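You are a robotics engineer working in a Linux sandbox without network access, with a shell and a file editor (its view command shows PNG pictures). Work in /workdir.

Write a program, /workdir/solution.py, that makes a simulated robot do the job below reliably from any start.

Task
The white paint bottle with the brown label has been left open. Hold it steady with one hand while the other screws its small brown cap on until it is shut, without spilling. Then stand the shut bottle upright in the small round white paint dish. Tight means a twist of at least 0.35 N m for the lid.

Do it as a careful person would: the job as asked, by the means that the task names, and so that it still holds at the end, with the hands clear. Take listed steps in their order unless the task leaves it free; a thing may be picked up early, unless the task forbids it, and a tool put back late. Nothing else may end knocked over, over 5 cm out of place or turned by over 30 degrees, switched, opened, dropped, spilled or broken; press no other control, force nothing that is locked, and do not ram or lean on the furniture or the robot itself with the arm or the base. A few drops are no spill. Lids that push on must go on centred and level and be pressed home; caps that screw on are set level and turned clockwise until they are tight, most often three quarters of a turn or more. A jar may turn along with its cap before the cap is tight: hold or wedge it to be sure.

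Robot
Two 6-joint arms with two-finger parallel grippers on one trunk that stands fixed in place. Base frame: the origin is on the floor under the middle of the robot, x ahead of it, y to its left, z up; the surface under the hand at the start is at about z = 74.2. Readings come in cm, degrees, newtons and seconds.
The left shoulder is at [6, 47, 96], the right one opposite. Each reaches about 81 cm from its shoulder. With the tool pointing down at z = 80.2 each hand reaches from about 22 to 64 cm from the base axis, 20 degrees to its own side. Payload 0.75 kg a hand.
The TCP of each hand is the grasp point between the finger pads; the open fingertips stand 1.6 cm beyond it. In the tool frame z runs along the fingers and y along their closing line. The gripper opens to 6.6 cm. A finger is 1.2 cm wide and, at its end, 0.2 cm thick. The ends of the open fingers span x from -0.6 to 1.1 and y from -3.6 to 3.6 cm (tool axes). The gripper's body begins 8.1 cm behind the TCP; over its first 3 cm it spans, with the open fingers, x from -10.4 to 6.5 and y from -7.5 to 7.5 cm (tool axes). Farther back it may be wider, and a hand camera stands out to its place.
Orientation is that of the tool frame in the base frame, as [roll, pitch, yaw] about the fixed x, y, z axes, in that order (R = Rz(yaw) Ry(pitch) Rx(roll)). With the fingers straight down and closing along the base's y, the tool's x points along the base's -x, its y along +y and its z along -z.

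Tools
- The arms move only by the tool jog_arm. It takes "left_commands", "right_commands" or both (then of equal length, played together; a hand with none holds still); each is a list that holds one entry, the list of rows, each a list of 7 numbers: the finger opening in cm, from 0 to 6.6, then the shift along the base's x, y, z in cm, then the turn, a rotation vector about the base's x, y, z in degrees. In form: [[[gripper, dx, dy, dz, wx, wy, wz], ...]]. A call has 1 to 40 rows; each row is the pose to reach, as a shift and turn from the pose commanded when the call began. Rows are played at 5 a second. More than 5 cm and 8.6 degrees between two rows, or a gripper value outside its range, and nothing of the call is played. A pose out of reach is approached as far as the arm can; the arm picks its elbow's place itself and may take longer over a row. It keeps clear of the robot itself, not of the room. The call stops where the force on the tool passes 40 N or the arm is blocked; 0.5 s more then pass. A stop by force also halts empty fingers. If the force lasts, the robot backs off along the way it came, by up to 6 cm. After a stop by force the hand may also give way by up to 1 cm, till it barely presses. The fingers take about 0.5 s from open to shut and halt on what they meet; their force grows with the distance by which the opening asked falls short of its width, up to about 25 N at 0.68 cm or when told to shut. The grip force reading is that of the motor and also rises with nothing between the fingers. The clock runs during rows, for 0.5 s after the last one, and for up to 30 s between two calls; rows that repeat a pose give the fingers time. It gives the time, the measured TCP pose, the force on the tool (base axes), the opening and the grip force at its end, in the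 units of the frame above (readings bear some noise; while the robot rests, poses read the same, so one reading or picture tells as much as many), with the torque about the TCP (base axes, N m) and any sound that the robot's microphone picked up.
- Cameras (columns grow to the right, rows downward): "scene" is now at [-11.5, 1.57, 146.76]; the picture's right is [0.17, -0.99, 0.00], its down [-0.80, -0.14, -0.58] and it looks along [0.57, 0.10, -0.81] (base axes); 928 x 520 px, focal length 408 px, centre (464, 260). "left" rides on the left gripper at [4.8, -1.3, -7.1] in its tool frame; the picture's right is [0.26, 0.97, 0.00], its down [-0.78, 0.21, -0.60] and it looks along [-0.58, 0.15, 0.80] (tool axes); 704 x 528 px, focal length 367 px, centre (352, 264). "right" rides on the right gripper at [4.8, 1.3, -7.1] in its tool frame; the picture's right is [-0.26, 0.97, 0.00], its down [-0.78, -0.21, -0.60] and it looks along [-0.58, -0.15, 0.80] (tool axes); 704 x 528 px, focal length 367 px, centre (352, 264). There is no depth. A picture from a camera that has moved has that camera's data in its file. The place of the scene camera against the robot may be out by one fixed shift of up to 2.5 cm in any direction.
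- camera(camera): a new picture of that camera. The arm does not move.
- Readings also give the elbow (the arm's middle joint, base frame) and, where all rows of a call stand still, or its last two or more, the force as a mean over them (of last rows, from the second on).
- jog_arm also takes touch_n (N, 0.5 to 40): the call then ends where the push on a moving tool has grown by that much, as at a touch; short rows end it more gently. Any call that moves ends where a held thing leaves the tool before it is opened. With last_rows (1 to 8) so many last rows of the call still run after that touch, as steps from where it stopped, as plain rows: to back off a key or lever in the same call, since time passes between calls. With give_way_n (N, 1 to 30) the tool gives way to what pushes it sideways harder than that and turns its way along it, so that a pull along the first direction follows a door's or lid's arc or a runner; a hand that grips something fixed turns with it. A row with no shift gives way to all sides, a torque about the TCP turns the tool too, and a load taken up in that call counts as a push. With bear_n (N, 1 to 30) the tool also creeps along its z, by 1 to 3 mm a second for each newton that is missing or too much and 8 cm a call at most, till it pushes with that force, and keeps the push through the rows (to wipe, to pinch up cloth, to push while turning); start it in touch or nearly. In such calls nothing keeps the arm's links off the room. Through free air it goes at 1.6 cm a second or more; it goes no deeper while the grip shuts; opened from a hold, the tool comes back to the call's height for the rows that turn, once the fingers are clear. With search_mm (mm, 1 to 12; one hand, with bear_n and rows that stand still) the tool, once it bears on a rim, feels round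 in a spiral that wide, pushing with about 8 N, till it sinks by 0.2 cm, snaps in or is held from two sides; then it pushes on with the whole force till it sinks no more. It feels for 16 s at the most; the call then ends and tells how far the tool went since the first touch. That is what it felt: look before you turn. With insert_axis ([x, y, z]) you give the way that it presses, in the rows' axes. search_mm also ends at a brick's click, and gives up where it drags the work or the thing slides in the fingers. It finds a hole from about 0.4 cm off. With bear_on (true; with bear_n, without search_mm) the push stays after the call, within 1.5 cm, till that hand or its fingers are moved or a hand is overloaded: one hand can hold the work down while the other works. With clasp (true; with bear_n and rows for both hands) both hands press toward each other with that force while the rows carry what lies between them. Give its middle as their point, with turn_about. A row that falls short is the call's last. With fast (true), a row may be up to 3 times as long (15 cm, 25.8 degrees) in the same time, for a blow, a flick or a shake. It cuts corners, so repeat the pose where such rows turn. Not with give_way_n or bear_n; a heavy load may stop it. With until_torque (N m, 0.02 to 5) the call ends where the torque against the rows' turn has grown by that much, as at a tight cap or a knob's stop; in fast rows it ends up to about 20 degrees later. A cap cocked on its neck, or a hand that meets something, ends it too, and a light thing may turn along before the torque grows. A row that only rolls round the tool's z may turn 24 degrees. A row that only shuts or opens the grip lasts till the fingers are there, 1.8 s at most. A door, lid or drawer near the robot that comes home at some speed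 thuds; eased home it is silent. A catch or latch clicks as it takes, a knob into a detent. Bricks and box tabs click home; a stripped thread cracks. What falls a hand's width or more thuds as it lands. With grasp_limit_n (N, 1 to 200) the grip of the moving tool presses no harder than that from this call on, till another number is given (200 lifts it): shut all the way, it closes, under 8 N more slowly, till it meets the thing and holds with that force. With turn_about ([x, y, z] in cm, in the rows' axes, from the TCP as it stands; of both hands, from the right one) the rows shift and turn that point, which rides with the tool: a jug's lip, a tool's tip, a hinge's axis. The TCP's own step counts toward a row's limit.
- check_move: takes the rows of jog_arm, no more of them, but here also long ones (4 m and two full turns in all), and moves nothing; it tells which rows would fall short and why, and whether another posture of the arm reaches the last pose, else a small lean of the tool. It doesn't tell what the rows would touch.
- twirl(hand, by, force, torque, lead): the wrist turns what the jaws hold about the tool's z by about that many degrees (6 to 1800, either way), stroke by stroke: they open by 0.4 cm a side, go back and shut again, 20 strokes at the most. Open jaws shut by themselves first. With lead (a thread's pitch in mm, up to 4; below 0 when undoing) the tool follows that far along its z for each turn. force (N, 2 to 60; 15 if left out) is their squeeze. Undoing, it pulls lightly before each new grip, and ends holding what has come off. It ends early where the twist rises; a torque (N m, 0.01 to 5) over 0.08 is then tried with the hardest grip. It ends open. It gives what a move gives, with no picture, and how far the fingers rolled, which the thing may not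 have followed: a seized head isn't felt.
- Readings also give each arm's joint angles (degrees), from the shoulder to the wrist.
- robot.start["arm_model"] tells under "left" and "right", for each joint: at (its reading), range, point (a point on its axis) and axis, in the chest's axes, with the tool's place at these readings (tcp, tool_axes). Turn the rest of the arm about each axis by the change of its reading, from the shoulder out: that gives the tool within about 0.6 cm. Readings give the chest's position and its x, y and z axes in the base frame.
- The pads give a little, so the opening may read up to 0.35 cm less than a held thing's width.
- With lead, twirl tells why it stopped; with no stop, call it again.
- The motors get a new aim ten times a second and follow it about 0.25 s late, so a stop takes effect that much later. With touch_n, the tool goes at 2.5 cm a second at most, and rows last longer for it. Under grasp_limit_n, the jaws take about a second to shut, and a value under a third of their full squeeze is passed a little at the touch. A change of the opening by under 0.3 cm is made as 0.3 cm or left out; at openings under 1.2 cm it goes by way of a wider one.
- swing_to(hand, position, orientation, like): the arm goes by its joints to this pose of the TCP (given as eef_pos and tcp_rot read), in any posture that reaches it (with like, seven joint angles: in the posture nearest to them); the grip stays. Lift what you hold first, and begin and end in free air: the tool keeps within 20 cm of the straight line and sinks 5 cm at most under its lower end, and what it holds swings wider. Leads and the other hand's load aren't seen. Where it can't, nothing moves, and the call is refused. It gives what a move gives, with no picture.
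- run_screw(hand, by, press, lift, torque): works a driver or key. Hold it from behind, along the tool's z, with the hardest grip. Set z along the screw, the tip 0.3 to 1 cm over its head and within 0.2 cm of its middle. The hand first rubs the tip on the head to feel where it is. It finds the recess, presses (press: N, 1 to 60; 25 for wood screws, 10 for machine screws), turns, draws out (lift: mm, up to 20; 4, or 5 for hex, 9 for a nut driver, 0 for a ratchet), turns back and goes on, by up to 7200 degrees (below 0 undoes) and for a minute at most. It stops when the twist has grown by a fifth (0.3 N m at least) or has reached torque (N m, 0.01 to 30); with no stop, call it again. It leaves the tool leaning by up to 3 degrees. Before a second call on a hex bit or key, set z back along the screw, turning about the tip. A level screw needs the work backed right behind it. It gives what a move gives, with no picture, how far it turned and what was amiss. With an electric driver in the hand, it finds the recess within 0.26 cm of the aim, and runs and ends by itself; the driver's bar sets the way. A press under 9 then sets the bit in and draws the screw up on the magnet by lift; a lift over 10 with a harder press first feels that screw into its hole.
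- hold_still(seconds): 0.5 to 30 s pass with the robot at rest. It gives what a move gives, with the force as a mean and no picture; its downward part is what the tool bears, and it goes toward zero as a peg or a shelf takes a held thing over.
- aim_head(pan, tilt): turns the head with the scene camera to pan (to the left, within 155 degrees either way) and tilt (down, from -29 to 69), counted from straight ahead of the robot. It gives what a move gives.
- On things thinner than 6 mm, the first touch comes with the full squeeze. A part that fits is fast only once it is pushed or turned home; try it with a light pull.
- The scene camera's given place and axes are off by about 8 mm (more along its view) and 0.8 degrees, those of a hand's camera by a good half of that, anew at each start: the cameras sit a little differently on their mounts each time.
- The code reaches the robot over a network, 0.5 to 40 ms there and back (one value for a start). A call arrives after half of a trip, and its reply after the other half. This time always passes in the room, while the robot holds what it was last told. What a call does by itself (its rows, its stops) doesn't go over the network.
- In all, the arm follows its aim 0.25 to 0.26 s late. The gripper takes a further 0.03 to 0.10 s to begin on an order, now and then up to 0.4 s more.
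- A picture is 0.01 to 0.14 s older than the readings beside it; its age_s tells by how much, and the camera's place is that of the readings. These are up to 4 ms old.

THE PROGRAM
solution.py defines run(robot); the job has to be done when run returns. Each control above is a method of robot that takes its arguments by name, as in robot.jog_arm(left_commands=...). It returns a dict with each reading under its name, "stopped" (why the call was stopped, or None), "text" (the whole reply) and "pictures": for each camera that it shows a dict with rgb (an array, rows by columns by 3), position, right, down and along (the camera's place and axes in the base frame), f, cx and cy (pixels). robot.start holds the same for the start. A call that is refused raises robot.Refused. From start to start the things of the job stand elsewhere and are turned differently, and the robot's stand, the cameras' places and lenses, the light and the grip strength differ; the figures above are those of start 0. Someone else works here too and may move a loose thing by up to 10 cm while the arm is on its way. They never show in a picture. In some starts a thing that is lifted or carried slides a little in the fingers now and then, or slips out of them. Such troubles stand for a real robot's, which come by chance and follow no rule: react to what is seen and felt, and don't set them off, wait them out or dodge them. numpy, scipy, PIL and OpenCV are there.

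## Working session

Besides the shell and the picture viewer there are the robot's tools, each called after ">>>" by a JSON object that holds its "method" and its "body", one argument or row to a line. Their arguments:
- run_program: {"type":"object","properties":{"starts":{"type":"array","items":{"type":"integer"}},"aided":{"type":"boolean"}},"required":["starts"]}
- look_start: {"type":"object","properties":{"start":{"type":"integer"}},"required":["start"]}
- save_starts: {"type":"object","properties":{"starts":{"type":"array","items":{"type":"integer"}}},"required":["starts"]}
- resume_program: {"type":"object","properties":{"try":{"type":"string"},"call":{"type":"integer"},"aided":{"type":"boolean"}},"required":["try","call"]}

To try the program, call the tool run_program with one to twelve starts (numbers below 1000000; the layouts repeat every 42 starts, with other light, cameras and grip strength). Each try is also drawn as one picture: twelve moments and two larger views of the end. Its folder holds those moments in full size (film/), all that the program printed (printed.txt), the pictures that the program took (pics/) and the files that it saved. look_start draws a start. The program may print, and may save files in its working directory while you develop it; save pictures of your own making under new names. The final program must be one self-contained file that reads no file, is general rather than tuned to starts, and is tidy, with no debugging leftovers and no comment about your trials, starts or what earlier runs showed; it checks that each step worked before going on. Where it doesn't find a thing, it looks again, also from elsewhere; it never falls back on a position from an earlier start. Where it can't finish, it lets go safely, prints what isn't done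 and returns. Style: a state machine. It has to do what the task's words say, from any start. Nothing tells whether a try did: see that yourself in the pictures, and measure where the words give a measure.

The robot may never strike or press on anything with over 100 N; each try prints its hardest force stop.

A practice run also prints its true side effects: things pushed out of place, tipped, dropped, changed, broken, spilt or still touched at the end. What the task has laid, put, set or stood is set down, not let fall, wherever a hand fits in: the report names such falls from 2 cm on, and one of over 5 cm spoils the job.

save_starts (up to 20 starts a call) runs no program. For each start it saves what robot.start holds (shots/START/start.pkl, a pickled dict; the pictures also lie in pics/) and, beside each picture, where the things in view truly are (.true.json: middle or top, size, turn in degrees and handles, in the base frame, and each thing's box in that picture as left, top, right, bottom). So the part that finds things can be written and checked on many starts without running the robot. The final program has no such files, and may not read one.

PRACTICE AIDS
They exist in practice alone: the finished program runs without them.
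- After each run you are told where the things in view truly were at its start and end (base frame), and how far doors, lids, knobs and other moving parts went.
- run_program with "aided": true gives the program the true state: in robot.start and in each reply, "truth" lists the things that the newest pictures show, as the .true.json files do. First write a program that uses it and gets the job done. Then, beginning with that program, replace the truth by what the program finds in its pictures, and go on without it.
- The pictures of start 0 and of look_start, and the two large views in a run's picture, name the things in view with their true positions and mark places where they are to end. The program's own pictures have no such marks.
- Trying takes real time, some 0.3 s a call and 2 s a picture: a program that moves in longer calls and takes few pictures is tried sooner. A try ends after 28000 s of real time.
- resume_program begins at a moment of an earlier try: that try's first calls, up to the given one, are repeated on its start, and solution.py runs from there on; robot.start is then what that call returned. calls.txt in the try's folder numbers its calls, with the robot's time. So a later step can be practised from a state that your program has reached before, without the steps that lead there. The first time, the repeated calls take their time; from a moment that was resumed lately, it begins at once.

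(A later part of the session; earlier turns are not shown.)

```bash
cd /workdir && sed -n 1,420p src/e_job.py
```

```text
# ---------------------------------------------------------------- the job

HOLD_PITCH, HOLD_HEIGHT = 6, 9.8      # the left hand's grip round the bottle
HOLD_POINT = np.array([0, 0, -.7])    # where the bottle's axis lies in the tool frame then
CAP_PITCHES = 58, 44                  # the left hand's grip on the cap, at its steepest and flattest
SEATED = 15.8                         # height of the cap's lower edge when it sits on the neck, loose
TIGHT = .35                           # N m; the wrist's reading adds its own friction to this
LOW_LIFT = 1.                         # how far the carried bottle clears what it passes over
MAX_SETBACKS = 8
SPOTS = grid(np.arange(PLATFORM_FRONT, 70, .5), np.arange(-35, 25, .5), [TABLE])


class Job:
    """The state machine: each state does one step, checks it and names the next."""

    def __init__(self, robot):
        self.rig = Rig(robot)
        self.left, self.right = self.rig.left, self.rig.right
        self.bottle = self.cap = self.dish = np.array([48, 0, TABLE])    # the search begins in the middle of the arms' reach
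        self.neck = self.table = None
        self.held = None              # the cap's place and axes in the left tool frame
        self.cap_is_on = self.cap_is_tight = self.is_done = False
        self.gripped = None           # the model of the part by which the bottle is carried
        self.mark = self.slide = 0.   # that part's height against the hand when taken, and how far it has slid since

    def run(self):
        state, setbacks = self.survey, 0
        while state is not None:
            try:
                state = state()
            except Setback as setback:
                print(f'{state.__name__}: {setback}')
                setbacks += 1
                self.let_go()
                state = self.survey if setbacks < MAX_SETBACKS else None
        if not self.cap_is_tight:
            print('Not done: the cap is not screwed tight.')
        if not self.is_done:
            print('Not done: the bottle does not stand in the dish.')

    # States

    def survey(self):
        """Get the arms out of the way, find the three things and map the free table."""
        for arm in (self.right, self.left):
            arm.swing(arm.solve(arm.home, pitched(75), 0, np.zeros(3), arm.joints()))
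        self.rig.call('aim_head', pan=0, tilt=52)
        view = self.rig.scene_view()
        before = self.find(BOTTLE, view, self.bottle)
        exact = self.look_at(self.left, BOTTLE, before).place
        self.left.park()
        view = self.rig.scene_view()
        self.bottle = self.find(BOTTLE, view, before)
        shift = min(exact - before, exact - self.bottle, key=np.linalg.norm) * [1, 1, 0]
        if np.linalg.norm(shift) < 4.5:
            self.rig.scene_shift, view.origin, self.bottle = self.rig.scene_shift + shift, view.origin + shift, self.bottle + shift
        self.cap_is_on = locate(view, CAP, self.bottle + SEATED * UP, 2, 0) is not None
        self.cap_is_tight &= self.cap_is_on
        view.blank_out(hull_of(BOTTLE, self.bottle))
        self.dish = self.find(DISH, view, self.dish)
        things = [(DISH, self.dish), (BOTTLE, self.bottle)]
        if not self.cap_is_on:
            self.cap = self.find(CAP, view, self.cap)
            things.append((CAP, self.cap))
        self.table = FreeTable(view, self.rig.room, things)
        return self.stand_in_dish if self.cap_is_tight else self.bring_bottle

    def bring_bottle(self):
        """Move the bottle to a spot where both hands can work on it."""
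        planned, spot = self.bottle, self.work_spot()
        if level_distance(spot, planned) > 1:
            is_far_from_left = not self.left.reaches(planned + HOLD_HEIGHT * UP, HOLD_PITCH, 51.6)
            if is_far_from_left and self.right.reaches(planned + (BOTTLE_HEIGHT + 4) * UP, 70):
                arm = self.right
                model, height, depth = (MOUNTED_CAP, SEATED, 1.9) if self.cap_is_on else (NECK, 0, 1.15)
                self.take_from_above(model, planned + height * UP, depth, spot)
            else:
                arm = self.left
                self.take_bottle()
            if level_distance(planned, self.bottle) > 3:
                spot = self.work_spot()
            corner, lift = self.way_to(spot, arm)
            self.carry(arm, [corner, spot], lift)
            self.set_down(arm, 0)
            self.release(arm)
            self.bottle = spot
            if arm is self.right:
                arm.park()
        return self.hold_bottle if self.cap_is_on else self.fetch_cap

    def fetch_cap(self):
        left = self.left
        self.cap = self.look_at(left, CAP, self.cap).place
        above_neck = self.bottle + (BOTTLE_HEIGHT + 5) * UP
        pitch = min(left.steepest_pitch(self.cap + 1.6 * UP, *CAP_PITCHES), left.steepest_pitch(above_neck, *CAP_PITCHES, 54))
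        for distance, spread in ((9, 12), (2.5, 3)):
            if self.blocks_cap(self.bottle, 0):
                raise Setback('the bottle stands too near the cap')
            left.move(left.stand_off(self.cap + .6 * UP, distance + 1.5, pitch), pitched(pitch), within=.4)
            self.cap = self.see(left, CAP, self.cap, spread, level=distance > 5).place
        left.move(self.cap + .45 * UP, pitched(pitch), offset=FINGER_CORNER, step=.6, within=.12)
        self.take(left, 2 * CAP_RADIUS, is_heavy=False)
        return self.set_cap

    def set_cap(self):
        """Line the cap up with the neck in two views at right angles, and lower it on."""
        left, right = self.left, self.right
        tcp, axes = left.pose()
        self.held = Fit(axes.T @ (self.cap - tcp), axes.T, 0, 0)
        left.rise(TABLE + BOTTLE_HEIGHT + 5.5, step=1.5)
        self.follow_cap(left.camera.look())
        right.travel(right.stand_off(self.bottle + (BOTTLE_HEIGHT + 3) * UP, 15, 0), 55)
        self.bottle = self.see(right, BOTTLE, self.bottle, 12, level=True).place
        left.move(left.stand_off(at_height(self.bottle, TABLE + BOTTLE_HEIGHT + 2.5), 1.5, 0), offset=self.held.place, step=1.5, within=.3)
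        self.neck = self.see(left, NECK, at_height(self.bottle, TABLE), 3, level=True).place
        for _ in range(12):
            self.line_up()
            if self.lower_cap(.45) > .25 and self.lower_cap(1.05) > .55:
                break
            left.nudge(at_height(left.point(self.held.place), self.neck[2] + BOTTLE_HEIGHT + .7), self.held.place, [1])
        else:
            raise Setback('the cap does not go on the neck')
        self.release(left)
        self.cap_is_on = self.sits_on_neck(right.camera.look(), self.bottle)
        if not self.cap_is_on:
            raise Setback('the cap did not stay on the neck')
        right.park()
        return self.hold_bottle

    def line_up(self):
        """Bring the cap level and centred just over the mouth."""
        left = self.left
        for _ in range(8):
            error = self.cap_against_neck()
            tcp, axes = left.pose()
            cap = tcp + axes @ self.held.place
            gap = max(error[2] / 2.5, .4)
            drift = gap * (cap[2] - left.shoulder[2]) / level_distance(cap, left.shoulder) * unit((cap - left.shoulder) * [1, 1, 0])
            shift = gap * UP - error - drift
            if np.linalg.norm(shift * [1, 1, .25]) < .06 and angle_between(axes @ self.held.axes[:, 2], UP) < 2:
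                return
            left.move(cap + shift, self.held.axes[:, 2], offset=self.held.place, step=.5, within=.045)

    def lower_cap(self, depth):
        """Lower the cap by the shoulder alone, which keeps it best in line; gives how far it has gone over the neck."""
        left, mouth = self.left, self.neck[2] + BOTTLE_HEIGHT
        for attempt in range(2):
            cap = left.point(self.held.place)
            if attempt == 0 or mouth - cap[2] < .6 * depth:
                left.nudge(at_height(cap, mouth - depth), self.held.place, [1], learn=False)
        return -self.cap_against_neck()[2]

    def hold_bottle(self):
        self.take_bottle()
        if not self.right.reaches(self.bottle + (BOTTLE_HEIGHT + 3) * UP, 90, FULL_STRETCH):
            raise Setback('the bottle is out of the right hand\'s reach')
        return self.screw_cap

    def screw_cap(self):
        """Turn the cap clockwise, stroke by stroke, until the wrist feels it tight."""
        left, right = self.left, self.right
        self.take_from_above(MOUNTED_CAP, self.bottle + SEATED * UP, 1.15)
        right.hold = None
        for _ in range(6):
            self.cap_is_tight = self.stroke()
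            right.grip(4.4)
            right.roll_by(-right.joints()[5])
            if self.cap_is_tight:
                self.release(right)
                self.release(left)
                left.move(left.stand_off(self.bottle + 14.5 * UP, 12, 0), pitched(33))
                return self.stand_in_dish
            self.shut_on(right, 2 * CAP_RADIUS)
        raise Setback('the cap does not come tight')

    def stroke(self):
        """One stroke of the wrist, in small steps once the cap resists; gives whether it has come tight."""
        twists, turned = [0.], 0
        while turned < (140 if twists[-1] < .2 else 190):
            step = 20 if twists[-1] < .2 else 6
            self.right.roll_by(step)
            turned += step
            twists.append(abs(self.right.read('torque')[2]))
            NOTE('twist', turned, twists[-1], self.left.read('torque'))
            if twists[-1] > TIGHT + .27 or min(twists[-5:]) > TIGHT + .12:
                return True
        return False

    def stand_in_dish(self):
        """The right hand carries the bottle by its cap while the left hand's camera watches."""
        left, right = self.left, self.right
        beyond_bottle = level_distance(self.dish, left.shoulder) - level_distance(self.bottle, left.shoulder)
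        self.aim_at(left, DISH, left.stand_off(self.dish, max(beyond_bottle - 7, 0), 0), 34)
        self.follow_dish(left.camera.look(level=True), self.bottle)
        if level_distance(self.bottle, self.dish) < 2 and self.stands_upright_in_dish():
            return self.finish
        self.take_from_above(MOUNTED_CAP, self.bottle + SEATED * UP, 1.9, self.dish)
        dish_is_seen = self.follow_dish(left.camera.look(), self.bottle)
        way = level_distance(self.bottle, self.dish) - BOTTLE_RADIUS - DISH_RADIUS - 2
        if dish_is_seen and way > 2:
            self.carry(right, [self.bottle + way * unit((self.dish - self.bottle) * [1, 1, 0])], LOW_LIFT)
        self.carry(right, [self.dish], DISH_HEIGHT + LOW_LIFT)
        for _ in range(5):
            error = self.bottle_against_dish(self.carried_place(right))
            if np.linalg.norm(error) < .3:
                break
            self.hover(right, self.carried_place(right) - error, DISH_HEIGHT + LOW_LIFT, .15)
        else:
            raise Setback('the bottle does not come to hang over the dish')
        self.set_down(right, DISH_FLOOR)
        self.release(right)
        right.park()
        if not self.stands_upright_in_dish():
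            raise Setback('the bottle does not stand upright in the dish')
        return self.finish

    def finish(self):
        self.is_done = True
        self.left.park()
        return None

    # Looking

    def see(self, arm, model, near, spread, level=False):
        view = arm.camera.look(level)
        if model is CAP or model is DISH:
            view.blank_out(hull_of(BOTTLE, self.bottle, .3))
        fit = locate(view, model, near, spread)
        if fit is None:
            raise Setback(f'the {arm.side} camera does not see the {model.name} where it was')
        return fit

    def aim_at(self, arm, model, place, distance):
        arm.travel(arm.stand_off(arm.stand_off(at_height(place, TABLE), model.radius + 3, 0), distance, 60), 60)

    def look_at(self, arm, model, near, distance=30):
        """Find a thing with a hand's camera from above all things, wherever it may have been moved meanwhile."""
        self.aim_at(arm, model, near, distance)
        return self.see(arm, model, near, 15, level=True)

    def find(self, model, scene, near):
        """The place of a thing on the table, from the head camera or else from the hands' cameras."""
        fit = locate(scene, model, at_height(near, TABLE), 36, 0)
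        if fit is not None:
            return scene.slide_to(fit.place, TABLE, model.mark)
        for arm, x, y in ((self.left, *near[:2]), (self.left, 57, 12), (self.right, 50, 0), (self.left, 34, -15)):
            try:
                return at_height(self.look_at(arm, model, np.array([x, y, TABLE]), 36).place, TABLE)
            except Setback:
                continue
            finally:
                arm.park()
        raise Setback(f'the {model.name} is not found')

    def follow_cap(self, view):
        """Find the cap in the left fingers, where it may have slid or turned."""
        tcp, axes = self.left.pose()
        place, frame = tcp + axes @ self.held.place, turn(turn_of(axes @ self.held.axes) * [1, 1, 0])
        cap = fit_outline(view, cap_outline, place, frame, .3, (5, 5, .01), (8, 4, 3, 2))
        if cap.share < .5:
            cap = locate(view, CAP, place, 1, tilt=10)
        if cap is None or self.left.read('finger_gap') < 2:
            raise Setback('the cap is no longer in the fingers')
        self.held = Fit(axes.T @ (cap.place - tcp), axes.T @ cap.axes, cap.share, cap.count)
        return cap

    def cap_against_neck(self):
        """The offset of the held cap from the bottle's mouth."""
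        front, side = self.left.camera.look(), self.right.camera.look()
        cap = self.follow_cap(front)
        front.blank_out(hull_of(CAP, cap.place))
        if cap.place[2] > self.neck[2] + BOTTLE_HEIGHT + .1:
            neck = locate(front, NECK, self.neck, 1.5)
            if neck is None:
                raise Setback('the bottle\'s neck is not seen under the cap')
            self.neck = neck.place
        bottle = locate(side, BOTTLE, self.bottle, 2)
        offset, count = cap.place - self.neck, 0
        if bottle is not None:
            sideways = unit(np.cross(UP, bottle.place - side.origin))
            slack = .02 + .3 * np.abs(sideways + UP)
            beside = fit_outline(side, cap_outline, bottle.place + offset, cap.axes, slack, .01, (4, 3, 2))
            count = beside.count
            if beside.count >= 20:
                across = np.array([unit(np.cross(UP, self.neck - front.origin)), sideways, UP])
                offset = np.linalg.solve(across, [across[0] @ offset, sideways @ (beside.place - bottle.place), offset[2]])
        NOTE('offset', cap.place - self.neck, offset, 'tilt', turn_of(cap.axes)[:2], cap.count, count)
        return offset - BOTTLE_HEIGHT * UP

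    def bottle_against_dish(self, near):
        """The level offset of the bottle from the dish, where the head's and the left hand's lines of sight cross."""
        equations = [[0, 0, .2, 0]]    # for the offset in x and y, and for the error of the height given
        for view in (self.rig.scene_view(), self.left.camera.look()):
            bottle = locate(view, BOTTLE, near, 3)
            if bottle is not None and self.follow_dish(view, bottle.place):
                sight = bottle.place + BOTTLE.mark * UP - view.origin
                offset = view.slide_to(bottle.place, near[2], BOTTLE.mark) - view.slide_to(self.dish, TABLE, DISH.mark)
                equations += list(np.column_stack([np.eye(2), -sight[:2] / sight[2], offset[:2]]))
                NOTE('dish', offset, near)
        if len(equations) == 1:
            raise Setback('the bottle is not seen at the dish')
        equations = np.array(equations)
        NOTE('dish solved', np.linalg.lstsq(equations[:, :3], equations[:, 3], rcond=None)[0])
        return np.linalg.lstsq(equations[:, :3], equations[:, 3], rcond=None)[0] * [1, 1, 0]

    def follow_dish(self, view, bottle):
        """Find the dish again, as far as the bottle leaves it in sight; gives whether it is seen."""
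        view.blank_out(hull_of(BOTTLE, bottle, .2))
        dish = locate(view, DISH, self.dish, 12)
        if dish is not None:
            self.dish = dish.place
        return dish is not None

    def stands_upright_in_dish(self):
        place = at_height(self.dish, TABLE + DISH_FLOOR)
        return self.sits_on_neck(self.left.camera.look(), place) and np.linalg.norm(self.bottle_against_dish(place)) < 1.3

    def gripped_height(self):
        """The height of the carried bottle against the hand, as that hand's camera sees it."""
        if self.gripped is BOTTLE:
            return self.label_height()
        right, height = self.right, self.mark - self.slide
        fit = locate(right.camera.look(), self.gripped, at_height(self.carried_place(right), right.point()[2] + height), .3, 1.2)
        return height if fit is None else fit.place[2] - right.point()[2]

    def label_height(self):
        """The height of the brown label's upper edge against the left hand, which holds the bottle."""
        view, axis, heights = self.left.camera.look(), self.left.point(HOLD_POINT), np.arange(-5, -.5, .05)
        front = axis + BOTTLE_RADIUS * round_axis(view.origin - axis, np.linspace(-35, 35, 29))
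        pixels = view.project(front + heights[:, None, None] * UP)
        redness = np.ma.array(sample(view.redness, pixels), mask=sample(view.clear, pixels) < 1)
        steps = np.ma.median(redness[:-6] - redness[6:], axis=1).filled(0)
        return heights[3 + steps.argmax()] if steps.max() > .07 else heights[0]

    def sits_on_neck(self, view, near):
        """Whether the cap is seen low on the neck, straight above the label."""
        bottle = locate(view, BOTTLE, near, 2.5)
        cap = bottle and locate(view, CAP, bottle.place + SEATED * UP, 1)
        return cap is not None and cap.place[2] - bottle.place[2] < SEATED + .5

    # Planning

    def blocks_cap(self, places, margin):
        """Whether a bottle at these places is in the way of the left hand as it takes the cap."""
        ahead = unit((self.cap - self.left.shoulder) * [1, 1, 0])
        return (np.abs((places - self.cap) @ np.cross(UP, ahead)) < 11 + margin) & ((places - self.cap) @ ahead < 8.3 + margin)

    def in_the_way(self):
        return [(DISH, self.dish)] + ([] if self.cap_is_on else [(CAP, self.cap)])

    def is_free(self, place):
        """Whether the bottle could be stood on the bare table here."""
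        return self.table.room_at(place) > BOTTLE_RADIUS - 1 and all(
            level_distance(place, other) > BOTTLE_RADIUS + model.radius + 1 for model, other in self.in_the_way())

    def lift_for(self, start, spots):
        """How high the bottle has to be carried on the straight way to each spot."""
        way = np.linspace(start, spots, 20)
        lift = np.full(way.shape[1:-1], LOW_LIFT)
        for model, place in self.in_the_way():
            margin = min(BOTTLE_RADIUS + model.radius + 1.5, level_distance(start, place) - .1)
            lift = np.maximum(lift, (level_distance(way, place).min(axis=0) < margin) * (model.height + LOW_LIFT))
        return lift

    def from_platform(self, spots):
        """How far the left hand keeps from the robot's platform as it holds the bottle at each spot."""
        ahead = unit((spots - self.left.shoulder) * [1, 1, 0])
        return spots[:, 0] - 11 * ahead[:, 0] - 7.5 * np.abs(ahead[:, 1]) - PLATFORM_FRONT - .5

    def way_to(self, spot, arm):
        """A corner by which the bottle goes round the other things where there is room, and the lift for that way."""
        is_reached = arm.reaches(SPOTS + arm.hold.tcp - self.bottle + LOW_LIFT * UP, np.degrees(np.arcsin(-arm.hold.up[2])))
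        corners = SPOTS[is_reached & (self.table.room_at(SPOTS) > BOTTLE_RADIUS - 1) & (self.from_platform(SPOTS) > 0)]
        corners = np.vstack([(self.bottle + spot) / 2, corners])
        lifts = np.maximum(self.lift_for(self.bottle, corners), self.lift_for(spot, corners))
        best = (20 * lifts + level_distance(corners, self.bottle) + level_distance(corners, spot)).argmin()
        return corners[best], lifts[best]

    def work_spot(self):
        """The nearest free spot where the left hand can cap and hold the bottle and the right one stands over it."""
        spots = np.vstack([at_height(self.bottle, TABLE), SPOTS[level_distance(SPOTS, self.bottle) > 2.5]])
        from_left, from_right = (level_distance(spots, arm.shoulder) for arm in (self.left, self.right))
        margins = np.array([55.5 - from_right, from_right - 36, 71.5 - from_left, from_left - 50, self.from_platform(spots),
                            level_distance(spots, self.dish) - BOTTLE_RADIUS - DISH_RADIUS - 1,
                            self.table.room_at(spots) - BOTTLE_RADIUS])
        margins[-2:, 0] = np.maximum(margins[-2:, 0], 1.5)
        allowed = (margins > 0).all(axis=0)
        if not self.cap_is_on:
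            allowed &= ~self.blocks_cap(spots, 1.5)
        if not allowed.any():
            raise Setback('there is no free spot that both hands reach')
        cost = (np.clip(2.5 - margins, 0, None) ** 2).sum(axis=0) + 2 * self.lift_for(self.bottle, spots)
        cost += .05 * level_distance(spots, self.bottle) + .5 * np.clip(from_left - 62, 0, None)
        cost[0] -= 6
        return spots[np.where(allowed, cost, np.inf).argmin()]

    # Handling

    def shut_on(self, arm, width):
        if abs(arm.grip(0) - width + .25) > .45:
            raise Setback(f'the {arm.side} fingers missed their hold')

    def take(self, arm, width, is_heavy=True):
        tcp, axes = arm.pose()
        self.shut_on(arm, width)
        arm.hold = Hold(tcp, axes.T @ UP, arm.gap(), is_heavy)

    def take_bottle(self):
        """The left hand closes round the bottle's body."""
        left = self.left
        self.bottle = self.look_at(left, BOTTLE, self.bottle).place
        for back, height, pitch, spread in ((12, 14.5, 33, 12), (4.5, HOLD_HEIGHT + 1.5, HOLD_PITCH, 2.5)):
            left.move(left.stand_off(self.bottle + height * UP, back, 0), pitched(pitch), within=.3)
            self.bottle = self.see(left, BOTTLE, self.bottle, spread, level=True).place
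        left.move(self.bottle + HOLD_HEIGHT * UP, pitched(HOLD_PITCH), offset=HOLD_POINT, step=.7)
        self.take(left, 2 * BOTTLE_RADIUS - .5)
        self.bottle = at_height(self.bottle, TABLE)
        self.gripped, self.mark, self.slide = BOTTLE, self.label_height(), 0.
```

```bash
cd /workdir && sed -n 420,510p src/e_job.py; cat src/d_rig.py; cat dev/log.py; cat tools/dev.sh tools/final.sh
```

```text
    def take_from_above(self, model, place, depth, goal=None):
        """The right hand closes on the cap or the neck; with a goal, leaning as far as it must to reach that too."""
        right, top = self.right, model.height
        pitch = 90 if goal is None else min(right.steepest_pitch(at_height(end, place[2] + top + 4), 90, 55) for end in (place, goal))
        if level_distance(right.point(), place) > 3:
            hover_pitch = right.steepest_pitch(at_height(place, SAFE_HEIGHT), pitch, 50)
            right.travel(right.stand_off(at_height(place, SAFE_HEIGHT), 2, 0), hover_pitch)
            place = self.see(right, model, place, 3, level=True).place
        for clearance in (1., -depth):
            right.move(place + (top + clearance) * UP, pitched(pitch), offset=FINGER_END, step=.7, within=.15 if clearance > 0 else .05)
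            place = self.see(right, model, place, 2, level=clearance > 0).place
        if level_distance(right.point(FINGER_END), place) > .08:
            right.move(place + (top + clearance) * UP, pitched(pitch), offset=FINGER_END, step=.7, within=.05)
        self.take(right, 2 * (NECK_RADIUS if model is NECK else CAP_RADIUS))
        self.bottle = at_height(place, TABLE)
        self.gripped, self.mark, self.slide = model, place[2] - right.hold.tcp[2], 0.

    def carried_place(self, arm):
        return self.bottle + arm.point() - arm.hold.tcp - self.slide * UP

    def carry(self, arm, way, lift):
        """Raise the bottle this far off the table and carry it past these places, in short legs."""
        way = [self.carried_place(arm), *way]
        legs = [np.linspace(a, b, int(level_distance(a, b) / 7) + 2)[1:] for a, b in zip(way, way[1:])]
        for stop in np.vstack([way[0], *legs]):
            self.hover(arm, stop, lift, .5)
            if self.slide > 1 and self.is_free(stop):
                raise Setback('the bottle slides in the fingers')

    def hover(self, arm, place, lift, within):
        """Bring the bottle to hang this high over a place, and see whether it has slid in the fingers."""
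        target = at_height(place, TABLE + lift + self.slide) + arm.hold.tcp - self.bottle
        for _ in range(4):
            if arm.point()[2] < target[2] - .3:
                arm.move(at_height(arm.point(), target[2]), arm.hold.up, step=.5)
        if level_distance(arm.point(), target) > within:
            arm.move(target, arm.hold.up, step=.8, within=within)
        self.slide = max(self.mark - self.gripped_height(), 0)
        NOTE('slide', self.mark, self.slide)

    def set_down(self, arm, rise):
        """Lower the load till it stands, `rise` higher than where it was taken."""
        height, (press, slide) = arm.hold.tcp[2] + rise, (.9, self.slide) if arm.hold.is_heavy else (.35, 0)
        for attempt in (1, 2, 3):
            arm.move(at_height(arm.point(), height - attempt * press), arm.hold.up, step=.4, learn=False)
            if arm.point()[2] < height + slide + attempt * .33:
                return
        raise Setback('the load meets something before it is down')

    def release(self, arm):
        """Open the fingers a little, draw them away slowly, and only then open them wide."""
        arm.hold = None
        arm.grip(arm.opening or min(arm.gap() + 1, OPEN))
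        tcp, axes = arm.pose()
        arm.move(tcp - 4.5 * axes[:, 2] + UP, step=.4)
        arm.grip(OPEN)

    def put_down(self, arm):
        """Stand the bottle on the free table under it; else put the load back where it was taken."""
        if arm.hold is None:
            return
        start, up, _, is_bottle = arm.hold
        if level_distance(arm.point(), start) > 1.5 and not (is_bottle and self.is_free(self.carried_place(arm))):
            over = DISH_HEIGHT + LOW_LIFT + self.slide if is_bottle else BOTTLE_HEIGHT + 4
            arm.move(at_height(arm.point(), start[2] + over), up, step=.7)
            arm.move(start + over * UP, up, step=1., within=.3)
        self.set_down(arm, 0)

    def let_go(self):
        """Put down whatever is held and draw both hands away."""
        for arm in (self.right, self.left):
            try_twice(self.put_down, arm)
            if arm.opening < OPEN or arm.point()[2] < SAFE_HEIGHT - 3:
                try_twice(self.release, arm)
            try_twice(Arm.park, arm)


def try_twice(step, arm):
    for _ in range(2):
        try:
            return step(arm)
        except Setback as setback:
            print(f'{step.__name__}: {setback}')


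def run(robot):
    Job(robot).run()

def camera_axes(picture):
    return squared_up([picture['right'], picture['down'], picture['along']])


class HandCamera:
    """Finds its own place on the hand from the fingers, and the hand's true lean from the room's edges."""

    def __init__(self, arm):
        self.arm = arm
        picture, axes = arm.rig.readings['pictures'][arm.side], axes_of(arm.read('tcp_rot'))
        self.given = axes.T @ (picture['position'] - arm.read('eef_pos')), axes.T @ camera_axes(picture)
        self.offset, self.axes = self.given
        self.open_finger_pictures = [picture['rgb']]
        self.merit = .58

    def calibrate(self, picture):
        """Fit the fingers' edges in this picture and in the mean of all so far, where the backgrounds blur away."""
        self.open_finger_pictures.append(picture['rgb'])
        outline, across = finger_outline(OPEN), np.arange(-1.2, 1.21, .08)
        shifts = grid(across, across, np.arange(-3, 3.01, .15)) @ self.given[1].T
        for rgb in (picture['rgb'], np.mean(self.open_finger_pictures, axis=0).astype(np.uint8)):
            view = View({**picture, 'rgb': rgb}, *self.given)
            normals = project_outline(view, outline, np.zeros(3), np.eye(3))[1]
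            pixels, light = view.project(shifts[:, None] + outline.points), cv2.GaussianBlur(view.light, (0, 0), 2)
            contrast = np.clip(sample(light, pixels + 3 * normals) - sample(light, pixels - 3 * normals), -.2, .7)
            for shift in best_apart(shifts, contrast.mean(axis=1), 4, .45):
                fit = fit_outline(view, lambda eye: outline, shift, np.eye(3), 1, .25, (6, 3, 2))
                # A finger's inner facets look like the outline of a nearer finger, so the farther fit is favoured.
                merit = fit.share - (fit.place @ self.given[1] - [0, 0, 2]) ** 2 @ [.05, .05, .01]
                if merit > self.merit:
                    self.offset, self.axes = fit.axes.T @ (self.given[0] - fit.place), fit.axes.T @ self.given[1]
                    self.merit = merit

    def look(self, level=False):
        """A new view; with `level`, one that is wide enough to measure the hand's lean in."""
        arm = self.arm
        picture = arm.rig.call('camera', camera=arm.side)['pictures'][arm.side]
        gap = arm.gap()
        if gap > OPEN - .1 and self.merit < .91 and len(self.open_finger_pictures) < 7:
            self.calibrate(picture)
        tcp, axes = arm.pose()
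        view = View(picture, tcp + axes @ self.offset, axes @ self.axes)
        for side in (-1, 1):
            view.blank_out(tcp + finger_hull(gap, side) @ axes.T)
        if level:
            reach, slack = (3, 1.2) if arm.sightings else (9, 4.)
            guesses = grid(*[np.arange(-reach, reach + 1.)] * 3)
            arm.learn_axes(turn(room_turn(view, arm.rig.room, guesses, slack)) @ axes)
            tcp, axes = arm.pose()
            view.origin, view.axes = tcp + axes @ self.offset, axes @ self.axes
        return view


class Rig:
    """The robot with its latest readings, its arms and its head camera."""

    def __init__(self, robot):
        self.robot, self.readings = robot, dict(robot.start)
        self.left, self.right = Arm(self, 'left'), Arm(self, 'right')
        self.room = None
        self.scene_shift = np.zeros(3)

    def call(self, name, **arguments):
        try:
            reply = getattr(self.robot, name)(**arguments)
        except self.robot.Refused as refusal:
            raise Setback(f'{name} was refused: {refusal}') from refusal
        self.readings.update(reply)
        return reply

    def scene_view(self):
        picture = self.call('camera', camera='scene')['pictures']['scene']
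        view = View(picture, picture['position'] + self.scene_shift, camera_axes(picture))
        if self.room is None:
            correction = room_turn(view, np.eye(3), grid([0], [0], np.arange(-45., 45)), np.array([1, 1, 100]))
            self.room = turn([0, 0, -turn_of(turn(correction))[2]])
        view.axes = turn(room_turn(view, self.room, [np.zeros(3)], 1.)) @ view.axes
        return view


class FreeTable:
    """The rectangle of plain table top round the things, square to the room."""

    def __init__(self, view, room, things):
        self.room = room
        marks = np.arange(-100, 100, .5)
        pixels = view.project(grid(marks, marks, [TABLE]) @ room.T)
        for model, place in things:
            view.blank_out(hull_of(model, place, 1))
        light = np.ma.array(sample(view.light, pixels), mask=sample(view.clear, pixels) < .5).reshape(len(marks), -1)
        places = np.array([place for _, place in things]) @ room
        self.low, self.high = places.min(axis=0)[:2] - 3, places.max(axis=0)[:2] + 3
        among = [(marks >= low) & (marks <= high) for low, high in zip(self.low, self.high)]
        top = np.ma.median(light[among[1]][:, among[0]])
        for axis, profile in enumerate((np.ma.median(light[among[1]], axis=0), np.ma.median(light[:, among[0]], axis=1))):
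            other = marks[np.abs(profile.filled(top) / top - 1) > .13]
            self.low[axis] = other[other < places[:, axis].min()].max(initial=self.low[axis] - 25)
            self.high[axis] = other[other > places[:, axis].max()].min(initial=self.high[axis] + 25)

    def room_at(self, points):
        """How far inside the rectangle the points lie."""
        local = (points @ self.room)[..., :2]
        return np.minimum(local - self.low, self.high - local).min(axis=-1)


# ---- development wrapper
import pickle, warnings
warnings.filterwarnings('ignore')
np.set_printoptions(precision=2, suppress=True, linewidth=200)
class Logged:
    def __init__(s, robot):
        s.r = robot; s.start = robot.start; s.Refused = robot.Refused; s.log = []; s.truth = {}; s.notes = []
        s.note('start', {}, robot.start)
    def note(s, name, kw, rep):
        for t in rep.get('truth', []) or []:
            if isinstance(t, dict): s.truth[t['name']] = t
        e = {k: v for k, v in rep.items() if k != 'pictures'}
        e['pictures'] = {c: dict(p) for c, p in (rep.get('pictures') or {}).items()}
        s.log.append((name, kw, e))
    def __getattr__(s, name):
        def f(**kw):
            rep = getattr(s.r, name)(**kw); s.note(name, kw, rep); return rep
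        return f
    def save(s):
        for _, _, e in s.log:
            for p in e['pictures'].values():
                if not isinstance(p['rgb'], bytes): p['rgb'] = cv2.imencode('.jpg', p['rgb'][..., ::-1], [cv2.IMWRITE_JPEG_QUALITY, 98, cv2.IMWRITE_JPEG_SAMPLING_FACTOR, cv2.IMWRITE_JPEG_SAMPLING_FACTOR_444])[1].tobytes()
        pickle.dump(s.log, open('log.pkl', 'wb')); pickle.dump(s.notes, open('notes.pkl', 'wb'))
LOG = None
def NOTE(*a): LOG.notes.append(('note', len(LOG.log) - 1, a))
_follow = Arm.follow
def _logged_follow(self, path, learn=True):
    q0 = self.joints(); lo, hi = self.rising.copy(), self.falling.copy()
    _follow(self, path, learn)
    LOG.notes.append(('follow', len(LOG.log) - 1, self.side, q0, np.array(path), self.joints(), lo, hi, learn, self.forward(self.joints())[0] - self.forward(path[-1])[0]))
Arm.follow = _logged_follow
_locate = locate
def _T():
    return {k: np.array(LOG.truth[n]['centre']) - [0, 0, h] for k, n, h in (('bottle', 'sepia wash bottle', 8.4), ('neck', 'sepia wash bottle', 8.4), ('cap', 'lid', .8), ('dish', 'paint dish', 1.15)) if n in LOG.truth}
_vinit = View.__init__
def _view_init(self, picture, origin, axes):
    _vinit(self, picture, origin, axes); self.index = len(LOG.log) - 1
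View.__init__ = _view_init
def locate(view, model, near, spread, *a, **k):
    fit = _locate(view, model, near, spread, *a, **k)
    LOG.notes.append(('locate', view.index, model.name, view.origin.copy(), view.axes.copy(), np.array(near), spread, a, k, None if fit is None else tuple(fit), _T().get(model.name), np.packbits(view.clear > .5)))
    return fit
_look = HandCamera.look
def _logged_look(self, level=False):
    v = _look(self, level)
    LOG.notes.append(('look', v.index, self.arm.side, level, np.r_[self.arm.joint_errors, turn_of(self.arm.skew)], self.offset - self.given[0], turn_of(self.axes @ self.given[1].T), self.arm.joints(), self.arm.pose(), self.merit))
    return v
HandCamera.look = _logged_look

def _wrap(name):
    f = getattr(Job, name)
    def g(self, *a, **k):
        LOG.notes.append(('state', len(LOG.log) - 1, name, self.rig.readings['clock']))
        r = f(self, *a, **k)
        if name == 'work_spot': LOG.notes.append(('spot', len(LOG.log) - 1, r, self.bottle, self.lift_for(self.bottle, r)))
        return r
    g.__name__ = name; setattr(Job, name, g)
for _n in ('survey', 'bring_bottle', 'fetch_cap', 'set_cap', 'hold_bottle', 'screw_cap', 'stand_in_dish', 'finish', 'let_go', 'work_spot'): _wrap(_n)
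_run = run
def run(robot):
    global LOG
    LOG = Logged(robot)
    try:
        _run(LOG)
    finally:
        LOG.save()
#!/bin/bash
cd /workdir; cat src/[a-z]_*.py dev/log.py "$@" > solution.py; python3 -m py_compile solution.py
#!/bin/bash
cd /workdir; cat src/[a-z]_*.py > solution.py; python3 -m py_compile solution.py
```

```bash
cd /workdir && cat src/b_vision.py; cat tools/q6.py; cat tools/s1.py; ls tries | tail -30
```

```text
# ---------------------------------------------------------------- pictures

class View:
    """A picture together with the place and axes of its camera."""

    def __init__(self, picture, origin, axes):
        self.origin, self.axes = origin, axes
        self.focal, self.centre = picture['f'], np.array([picture['cx'], picture['cy']]) - .5
        self.gray = cv2.cvtColor(np.ascontiguousarray(picture['rgb']), cv2.COLOR_RGB2GRAY)
        colour = cv2.GaussianBlur(picture['rgb'].astype(np.float32), (0, 0), .8)
        self.tones = np.sqrt(colour)
        self.light = self.tones.mean(axis=2)
        self.redness = np.log((colour[..., 0] + 6) / (colour[..., 1] + 6))
        self.redness -= np.median(self.redness)
        self.brown = np.clip((self.redness - .06) / .18, 0, 1)
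        self.teal = np.clip((-self.redness - .2) / .2, 0, 1)
        self.clear = np.ones(self.gray.shape, np.float32)

    def project(self, points):
        local = (points - self.origin) @ self.axes
        return self.centre + self.focal * local[..., :2] / np.maximum(local[..., 2:], .05)

    def slide_to(self, place, z, mark):
        """Slide a place to height z along the line of sight to a mark that lies this far above it."""
        sight = place + mark * UP - self.origin
        return place + sight * (z - place[2]) / sight[2]

    def blank_out(self, corners):
        """Leave out of account what lies behind the hull of these points."""
        hull = cv2.convexHull(np.clip(self.project(corners), -3000, 3000).astype(np.int32))
        cv2.fillConvexPoly(self.clear, hull, 0)


def sample(image, pixels):
    return map_coordinates(image, [pixels[..., 1], pixels[..., 0]], order=1)


class Outline:
    """Points on the edges of a model: place, direction along and across the edge, and what lies inside."""

    def __init__(self):
        self.points, self.along, self.outward = np.zeros((3, 0, 3))
        self.kinds = np.zeros(0, str)

    def add(self, points, along, outward, kind):
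        self.points = np.vstack([self.points, points])
        self.along = np.vstack([self.along, np.broadcast_to(along, points.shape)])
        self.outward = np.vstack([self.outward, np.broadcast_to(outward, points.shape)])
        self.kinds = np.r_[self.kinds, [kind] * len(points)]

    def arc(self, eye, radius, z, first, last, kind, outward=None, count=16):
        """Part of a circle round the model's axis, in degrees from the side that faces the eye."""
        radial = round_axis(eye, np.linspace(first, last, count))
        self.add(radius * radial + z * UP, np.cross(UP, radial), radial if outward is None else outward, kind)

    def flanks(self, eye, lower, upper, kind, count=6):
        """The two silhouette lines of the cone between two (radius, z) pairs."""
        angle = grazing_angle(eye, lower, upper)
        if angle < 150:
            for radial in round_axis(eye, np.array([-angle, angle])):
                start, end = lower[0] * radial + lower[1] * UP, upper[0] * radial + upper[1] * UP
                self.add(np.linspace(start, end, count), unit(end - start), radial, kind)


def round_axis(eye, angles):
    angles = np.radians(angles) + np.arctan2(eye[1], eye[0])
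    return np.column_stack([np.cos(angles), np.sin(angles), np.zeros(len(angles))])


def grazing_angle(eye, lower, upper):
    slope = (upper[0] - lower[0]) / (upper[1] - lower[1])
    return np.degrees(np.arccos(np.clip((lower[0] + slope * (eye[2] - lower[1])) / np.hypot(eye[0], eye[1]), -1, 1)))


def project_outline(view, outline, origin, axes):
    """The outline's pixels and its outward normals in the picture."""
    pixels, ahead, aside = (view.project(origin + (outline.points + .01 * step) @ axes.T)
                            for step in (0, outline.along, outline.outward))
    normals = unit(ahead - pixels)[:, ::-1] * [1, -1]
    return pixels, normals * np.sign(((aside - pixels) * normals).sum(axis=1, keepdims=True))


def find_edges(view, pixels, normals, kinds, span):
    """For each outline point the nearest fitting edge along its normal, and whether there is one."""
    offsets = np.arange(-span - 2.5, span + 2.6, .5)
    line = pixels[:, None] + offsets[:, None] * normals[:, None]
    tones = np.stack([sample(view.tones[..., k], line) for k in range(3)], axis=-1)
    strength = np.linalg.norm(tones[:, 6:-2] - tones[:, 2:-6], axis=-1)
    brown, light = sample(view.brown, line), tones.mean(axis=-1)
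    browner, lighter = brown[:, :-8] - brown[:, 8:], light[:, :-8] - light[:, 8:]
    kinds = kinds[:, None]
    suits = np.clip(np.select([kinds == 'brown', kinds == 'light'], [3 * browner - .3, lighter], -lighter), 0, 1)
    peak = (strength[:, 1:-1] >= strength[:, :-2]) & (strength[:, 1:-1] > strength[:, 2:])
    score = peak * (np.sqrt(strength) * suits)[:, 1:-1] * np.exp(-.5 * (offsets[5:-5] / span) ** 2)
    rows, best = np.arange(len(pixels)), score.argmax(axis=1)
    before, at, after = (strength[rows, best + k] for k in range(3))
    shift = offsets[5:-5][best] + .25 * (after - before) / np.maximum(2 * at - before - after, 1e-6)
    visible = sample(view.clear, line).min(axis=1) > .5
    return pixels + np.clip(shift, -span, span)[:, None] * normals, visible & (score[rows, best] > .3), visible


Fit = namedtuple('Fit', 'place axes share count')


def fit_outline(view, outline_for, place, axes, place_slack, turn_slack, spans=(10, 6, 3, 2)):
    """Shift and turn a model till its outline lies on the picture's edges.

    The slacks say how far the first guess may be out. The result tells which share of the
    visible outline points, and how many, found their edge."""
    slack = np.r_[np.broadcast_to(place_slack, 3), np.broadcast_to(turn_slack, 3)]
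    change = np.zeros(6)

    def placed(change):
        return place + change[:3] * slack[:3], turn(change[3:] * slack[3:]) @ axes

    for span in spans:
        origin, frame = placed(change)
        outline = outline_for((view.origin - origin) @ frame)
        pixels, normals = project_outline(view, outline, origin, frame)
        edges, found, visible = find_edges(view, pixels, normals, outline.kinds, span)

        def misfit(change):
            origin, frame = placed(change)
            gaps = ((view.project(origin + outline.points @ frame.T) - edges) * normals).sum(axis=1)
            return np.r_[gaps[found], change]
        result = least_squares(misfit, change, loss=edge_loss, f_scale=span / 3, max_nfev=20)
        change = result.x
    count = int((np.abs(result.fun[:-6]) < 1).sum())
    return Fit(*placed(change), count / max(visible.sum(), 1), count)


def edge_loss(squares):
    """Cauchy's loss for edges, and plain squares for the last six terms, which hold on to the first guess."""
    terms = np.array([np.log1p(squares), 1 / (1 + squares), -1 / (1 + squares) ** 2])
    terms[:, -6:] = [squares[-6:], np.ones(6), np.zeros(6)]
    return terms


def edge_planes(view):
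    """For each straight edge in the picture, the normal of its plane through the camera, and a weight."""
    segments = cv2.createLineSegmentDetector().detect(view.gray)[0]
    segments = np.zeros((0, 2, 2)) if segments is None else segments.reshape(-1, 2, 2)
    lengths = np.linalg.norm(segments[:, 0] - segments[:, 1], axis=1)
    keep = (lengths > 22) & (sample(view.clear, segments.mean(axis=1)) > .5)
    rays = np.dstack([(segments[keep] - view.centre) / view.focal, np.ones((keep.sum(), 2))])
    return unit(np.cross(rays[:, 0], rays[:, 1])) @ view.axes.T, np.minimum(lengths[keep], 120) / 60


def room_turn(view, room, guesses, slack):
    """The turn of the camera that makes the picture's straight edges run along the room's three directions."""
    planes, weights = edge_planes(view)

    def misfit(correction):
        turned = planes @ turn(correction).T
        nearest = room.T[np.abs(turned @ room).argmin(axis=1)]
        return np.degrees((turned * nearest).sum(axis=1)), np.cross(turned, nearest)

    def agreement(correction):
        return np.exp(-(misfit(correction)[0] / .7) ** 2) @ weights - .1 * np.sum((correction / slack) ** 2)
    correction, prior = max(guesses, key=agreement), np.eye(3) * (.25 / slack) ** 2
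    for width in (.8, .8, .6, .6, .4, .4):
        errors, slopes = misfit(correction)
        pull = slopes.T * weights ** 2 * np.exp(-.5 * (errors / width) ** 2)
        correction = correction - np.linalg.solve(pull @ slopes + prior, pull @ errors + prior @ correction)
    return correction


def grid(*ranges):
    return np.stack(np.meshgrid(*ranges), axis=-1).reshape(-1, len(ranges))


def best_apart(places, scores, count, distance):
    """Up to `count` of the best places that keep this distance from each other."""
    chosen = []
    while len(places) and len(chosen) < count:
        chosen.append(places[scores.argmax()])
        apart = np.linalg.norm(places - chosen[-1], axis=1) > distance
        places, scores = places[apart], scores[apart]
    return chosen


# ---------------------------------------------------------------- models of the things

BAND = (5.55, 8.06)
RING_RADIUS, RING = 1.68, (15.05, 15.23)
NECK_RADIUS, MOUTH_RADIUS = 1.4, 1.265
DISH_RIM = 2.05


def bottle_outline(eye):
    outline = Outline()
    front = max(grazing_angle(eye, (BOTTLE_RADIUS, 0), (BOTTLE_RADIUS, 1)) - 12, 1)
    outline.arc(eye, BOTTLE_RADIUS, BAND[0], -front, front, 'brown', -UP)
    outline.arc(eye, BOTTLE_RADIUS, BAND[1], -front, front, 'brown', UP)
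    outline.flanks(eye, (BOTTLE_RADIUS, BAND[0] + .3), (BOTTLE_RADIUS, BAND[1] - .3), 'brown')
    outline.flanks(eye, (BOTTLE_RADIUS, 1), (BOTTLE_RADIUS, 4), 'light', 5)
    outline.flanks(eye, (BOTTLE_RADIUS, 9), (BOTTLE_RADIUS, 11.3), 'light', 5)
    if np.linalg.norm(eye - RING[1] * UP) < 30:
        if eye[2] > RING[1]:
            outline.arc(eye, RING_RADIUS, RING[0], -70, 70, 'brown', -UP)
        else:
            outline.arc(eye, RING_RADIUS, RING[1], -70, 70, 'dark', UP)
    return outline


def neck_outline(eye):
    outline = Outline()
    outline.arc(eye, RING_RADIUS, RING[0], -80, 80, 'brown', count=24)
    outline.arc(eye, NECK_RADIUS, RING[1], -70, 70, 'brown', -round_axis(eye, np.linspace(-70, 70, 16)))
    outline.arc(eye, MOUTH_RADIUS, BOTTLE_HEIGHT, -172, 172, 'dark', count=24)
    return outline


def cap_outline(eye, foot=0.):
    outline = Outline()
    side = grazing_angle(eye, (CAP_RADIUS, 0), (CAP_RADIUS, 1))
    outline.arc(eye, CAP_RADIUS, foot, 5 - side, side - 5, 'brown', count=24)
    outline.arc(eye, CAP_RADIUS - .05, CAP_HEIGHT, side + 5, 355 - side, 'brown', count=24)
    outline.arc(eye, CAP_RADIUS - .05, CAP_HEIGHT, 15 - side, side - 15, 'brown', UP)
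    outline.flanks(eye, (CAP_RADIUS, .15), (CAP_RADIUS, CAP_HEIGHT - .2), 'brown', 8)
    return outline


def mounted_cap_outline(eye):
    """From above, the brown of a cap on the bottle runs on into the brown ring under it."""
    return cap_outline(eye, -.4)


def dish_outline(eye):
    outline = Outline()
    outline.arc(eye, DISH_RADIUS, DISH_RIM, -178, 178, 'light', count=90)
    return outline


def finger_lines(gap, side):
    """The tip's far corner and near corner, and the edges that run back from them, in the tool frame."""
    return (np.array([0., side * gap / 2, 1.15]), np.array([-.359, side * .098, -1]),
            np.array([.96, side * (gap / 2 + .22), 1.15]), np.array([.203, side * .425, -1]))


def finger_outline(gap):
    outline, back = Outline(), np.linspace(.25, 3.2, 16)[:, None]
    for side in (-1, 1):
        far, far_edge, near, near_edge = finger_lines(gap, side)
        outline.add(far + back * far_edge, far_edge, [-1, 0, 0], 'dark')
        outline.add(near + .8 * back * near_edge, near_edge, [1, 0, 0], 'dark')
        outline.add(far + np.linspace(.2, .8, 5)[:, None] * [1, 0, 0], [1, 0, 0], [0, -side, 0], 'dark')
    return outline


def finger_hull(gap, side):
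    far, far_edge, near, near_edge = finger_lines(gap, side)
    inward = np.array([0, -.05 * side, .05])
    return np.array([far + inward, near + inward + [.1, -.2 * side, 0], far + 6 * far_edge + inward,
                     near + 5 * near_edge + [.15, 0, 0], [2.8, side * gap / 2, -4.5], [2.8, side * (gap / 2 + 2.5), -4.5]])


def ring_of(radius, heights, first, last, count=7):
    """Points round a model's axis, whose x points to the eye."""
    flat = radius * round_axis([1, 0], np.linspace(first, last, count))
    return np.vstack([flat + z * UP for z in heights])


Model = namedtuple('Model', 'name radius height mark outline pattern')    # mark: the height of its plainest feature

NECK = Model('neck', BOTTLE_RADIUS, BOTTLE_HEIGHT, RING[1], neck_outline, [
    ('brown', 1, ring_of(1.56, (15.15,), -80, 80, 13)),
    ('brown', -.5, ring_of(1.38, (15.8,), -60, 60)), ('brown', -.5, ring_of(2.1, (14.3,), -70, 70))])
BOTTLE = Model('bottle', BOTTLE_RADIUS, BOTTLE_HEIGHT, np.mean(BAND), bottle_outline, [
    ('brown', 1, ring_of(3.15, (6.1, 6.8, 7.5), -66, 66)), ('brown', -1, ring_of(3.15, (4.7, 8.9), -66, 66)),
    ('brown', -.5, ring_of(3.9, (6.5, 7.5), -90, 90, 2)), ('brown', .3, ring_of(1.6, (15.1,), -75, 75, 11)),
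    ('light', .1, ring_of(2.4, (3, 10.5, 12), -90, 90, 3)), ('light', -.1, ring_of(4, (3, 10.5, 12), -90, 90, 2))])
CAP = Model('cap', CAP_RADIUS, CAP_HEIGHT, CAP_HEIGHT / 2, cap_outline, [
    ('brown', .6, ring_of(1.55, (.45, .8, 1.15), -70, 70)), ('brown', .4, ring_of(1.15, (1.5,), 0, 324, 10)),
    ('brown', -.6, ring_of(2.3, (-.1,), -90, 90, 9)), ('brown', -.6, ring_of(2.3, (1.7,), 90, 270, 9))])
MOUNTED_CAP = CAP._replace(outline=mounted_cap_outline)
DISH = Model('dish', DISH_RADIUS, DISH_HEIGHT, DISH_RIM, dish_outline, [
    ('teal', .5, ring_of(1, (.6,), 0, 300, 6)),
    ('light', .15, ring_of(4.55, (DISH_RIM,), 0, 345, 24)), ('light', -.15, ring_of(5.5, (DISH_RIM,), 0, 345, 24))])


def hull_of(model, place, margin=0.):
    return place + ring_of(model.radius + margin, (0, model.height + margin), 0, 330, 12)


def likely_places(view, model, near, spread, rise):
    """The places round `near` where the picture's colours suit the model best."""
    step = np.clip(spread / 30, .15, .5)
    flat, heights = np.arange(-spread, spread + .01, step), np.arange(-rise, rise + .01, .4)
    places = near + grid(flat, flat, heights)
    facing = unit((view.origin - places) * [1, 1, 0])
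    frames = np.stack([facing, np.cross(UP, facing), np.broadcast_to(UP, facing.shape)], axis=1)
    score = np.zeros(len(places))
    for colour, weight, points in model.pattern:
        pixels = view.project(places[:, None] + points @ frames)
        seen = sample(view.clear, pixels)
        values = sample(getattr(view, colour), pixels) * seen
        if colour == 'light':
            values += (1 - seen) * np.median(view.light)
        score += weight * values.mean(axis=1)
    return best_apart(places[score > .2], score[score > .2], 3, 1.2)


def locate(view, model, near, spread, rise=.8, tilt=.01):
    """Fit the model to the picture within `spread` of a place and `rise` of its height; None if it is not there."""
    fits = []
    for place in likely_places(view, model, near, spread, rise) + [near]:
        distance = np.linalg.norm(place + model.height / 2 * UP - view.origin)
        fits.append(fit_outline(view, model.outline, place, np.eye(3), max(1, distance / 25), (tilt, tilt, .01),
                                spans=np.maximum(np.array([.6, .3, 0, 0]) * view.focal / distance, (3, 3, 3, 2))))
    least_share = .55 if model is DISH else .4
    return max((fit for fit in fits if fit.share > least_share and fit.count >= 20), key=lambda fit: fit.count, default=None)

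from vt import *
import os
np.set_printoptions(precision=2,suppress=True,linewidth=220)
for r in [r for a in sys.argv[1:] for r in sorted(glob.glob(f'/workdir/runs/{a}*'))]:
    run=os.path.basename(r); N=pickle.load(open(r+'/notes.pkl','rb'))
    tw=[n for n in N if n[0]=='note' and n[2][0]=='twist']
    if not tw: continue
    L=load(run); i0=tw[0][1]-1
    f=[n for n in N if n[0]=='follow' and n[2]=='right' and n[1]<i0][-1]
    z0=np.array(L[i0][2]['right_eef_pos'])
    ends=[a[1] for a,b in zip(tw,tw[1:]+[None]) if b is None or b[2][1]<=a[2][1]]
    d=[np.array(L[i][2]['right_eef_pos'])-z0 for i in ends]
    T0=truth_at(L,i0)[0]
    print(run,'mid',((f[6]+f[7])/2)[1:3],'dz',np.array([x[2] for x in d]),'dxy',np.array([np.hypot(*x[:2]) for x in d]),'cap',np.array([truth_at(L,i)[0]['c'][2]-74.2 for i in [i0]+ends]),'turn',[a[2][1] for a in tw if a[1] in ends])
# compact summary of runs
import pickle,glob,sys,numpy as np
np.set_printoptions(precision=2,suppress=True,linewidth=250)
for run in [r for a in sys.argv[1:] for r in sorted(glob.glob(f'/workdir/runs/{a}*'))]:
    N=pickle.load(open(run+'/notes.pkl','rb'))
    print('#',run.split('/')[-1],' '.join(f'{n[2][:7]}@{n[1]}' for n in N if n[0]=='state' and n[2]!='work_spot'))
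    off=[n[2] for n in N if n[0]=='note' and n[2][0]=='offset']
    print('  seat',' '.join('%.0f/%.1f/%.0f'%(100*np.hypot(*o[2][:2]),o[2][2]-16.8,np.hypot(*o[4])) for o in off))
    print('  twist',' '.join('%d:%.2f'%(n[2][1],n[2][2]) for n in N if n[0]=='note' and n[2][0]=='twist' and (n[2][2]>.15 or n[2][1]==140)))
    print('  weak',' '.join(f'{n[2]}@{n[1]}:'+('NONE' if n[9] is None else '%.2f/%d'%n[9][2:]) for n in N if n[0]=='locate' and (n[9] is None and n[5][2]!=90 or n[9] is not None and n[9][2]<.55)))
    print('  merit',{n[2]:round(float(n[9]),2) for n in N if n[0]=='look'},'spots',[(n[2][:2].round(1).tolist(),float(n[4])) for n in N if n[0]=='spot'])ls: cannot access 'tries': No such file or directory
```

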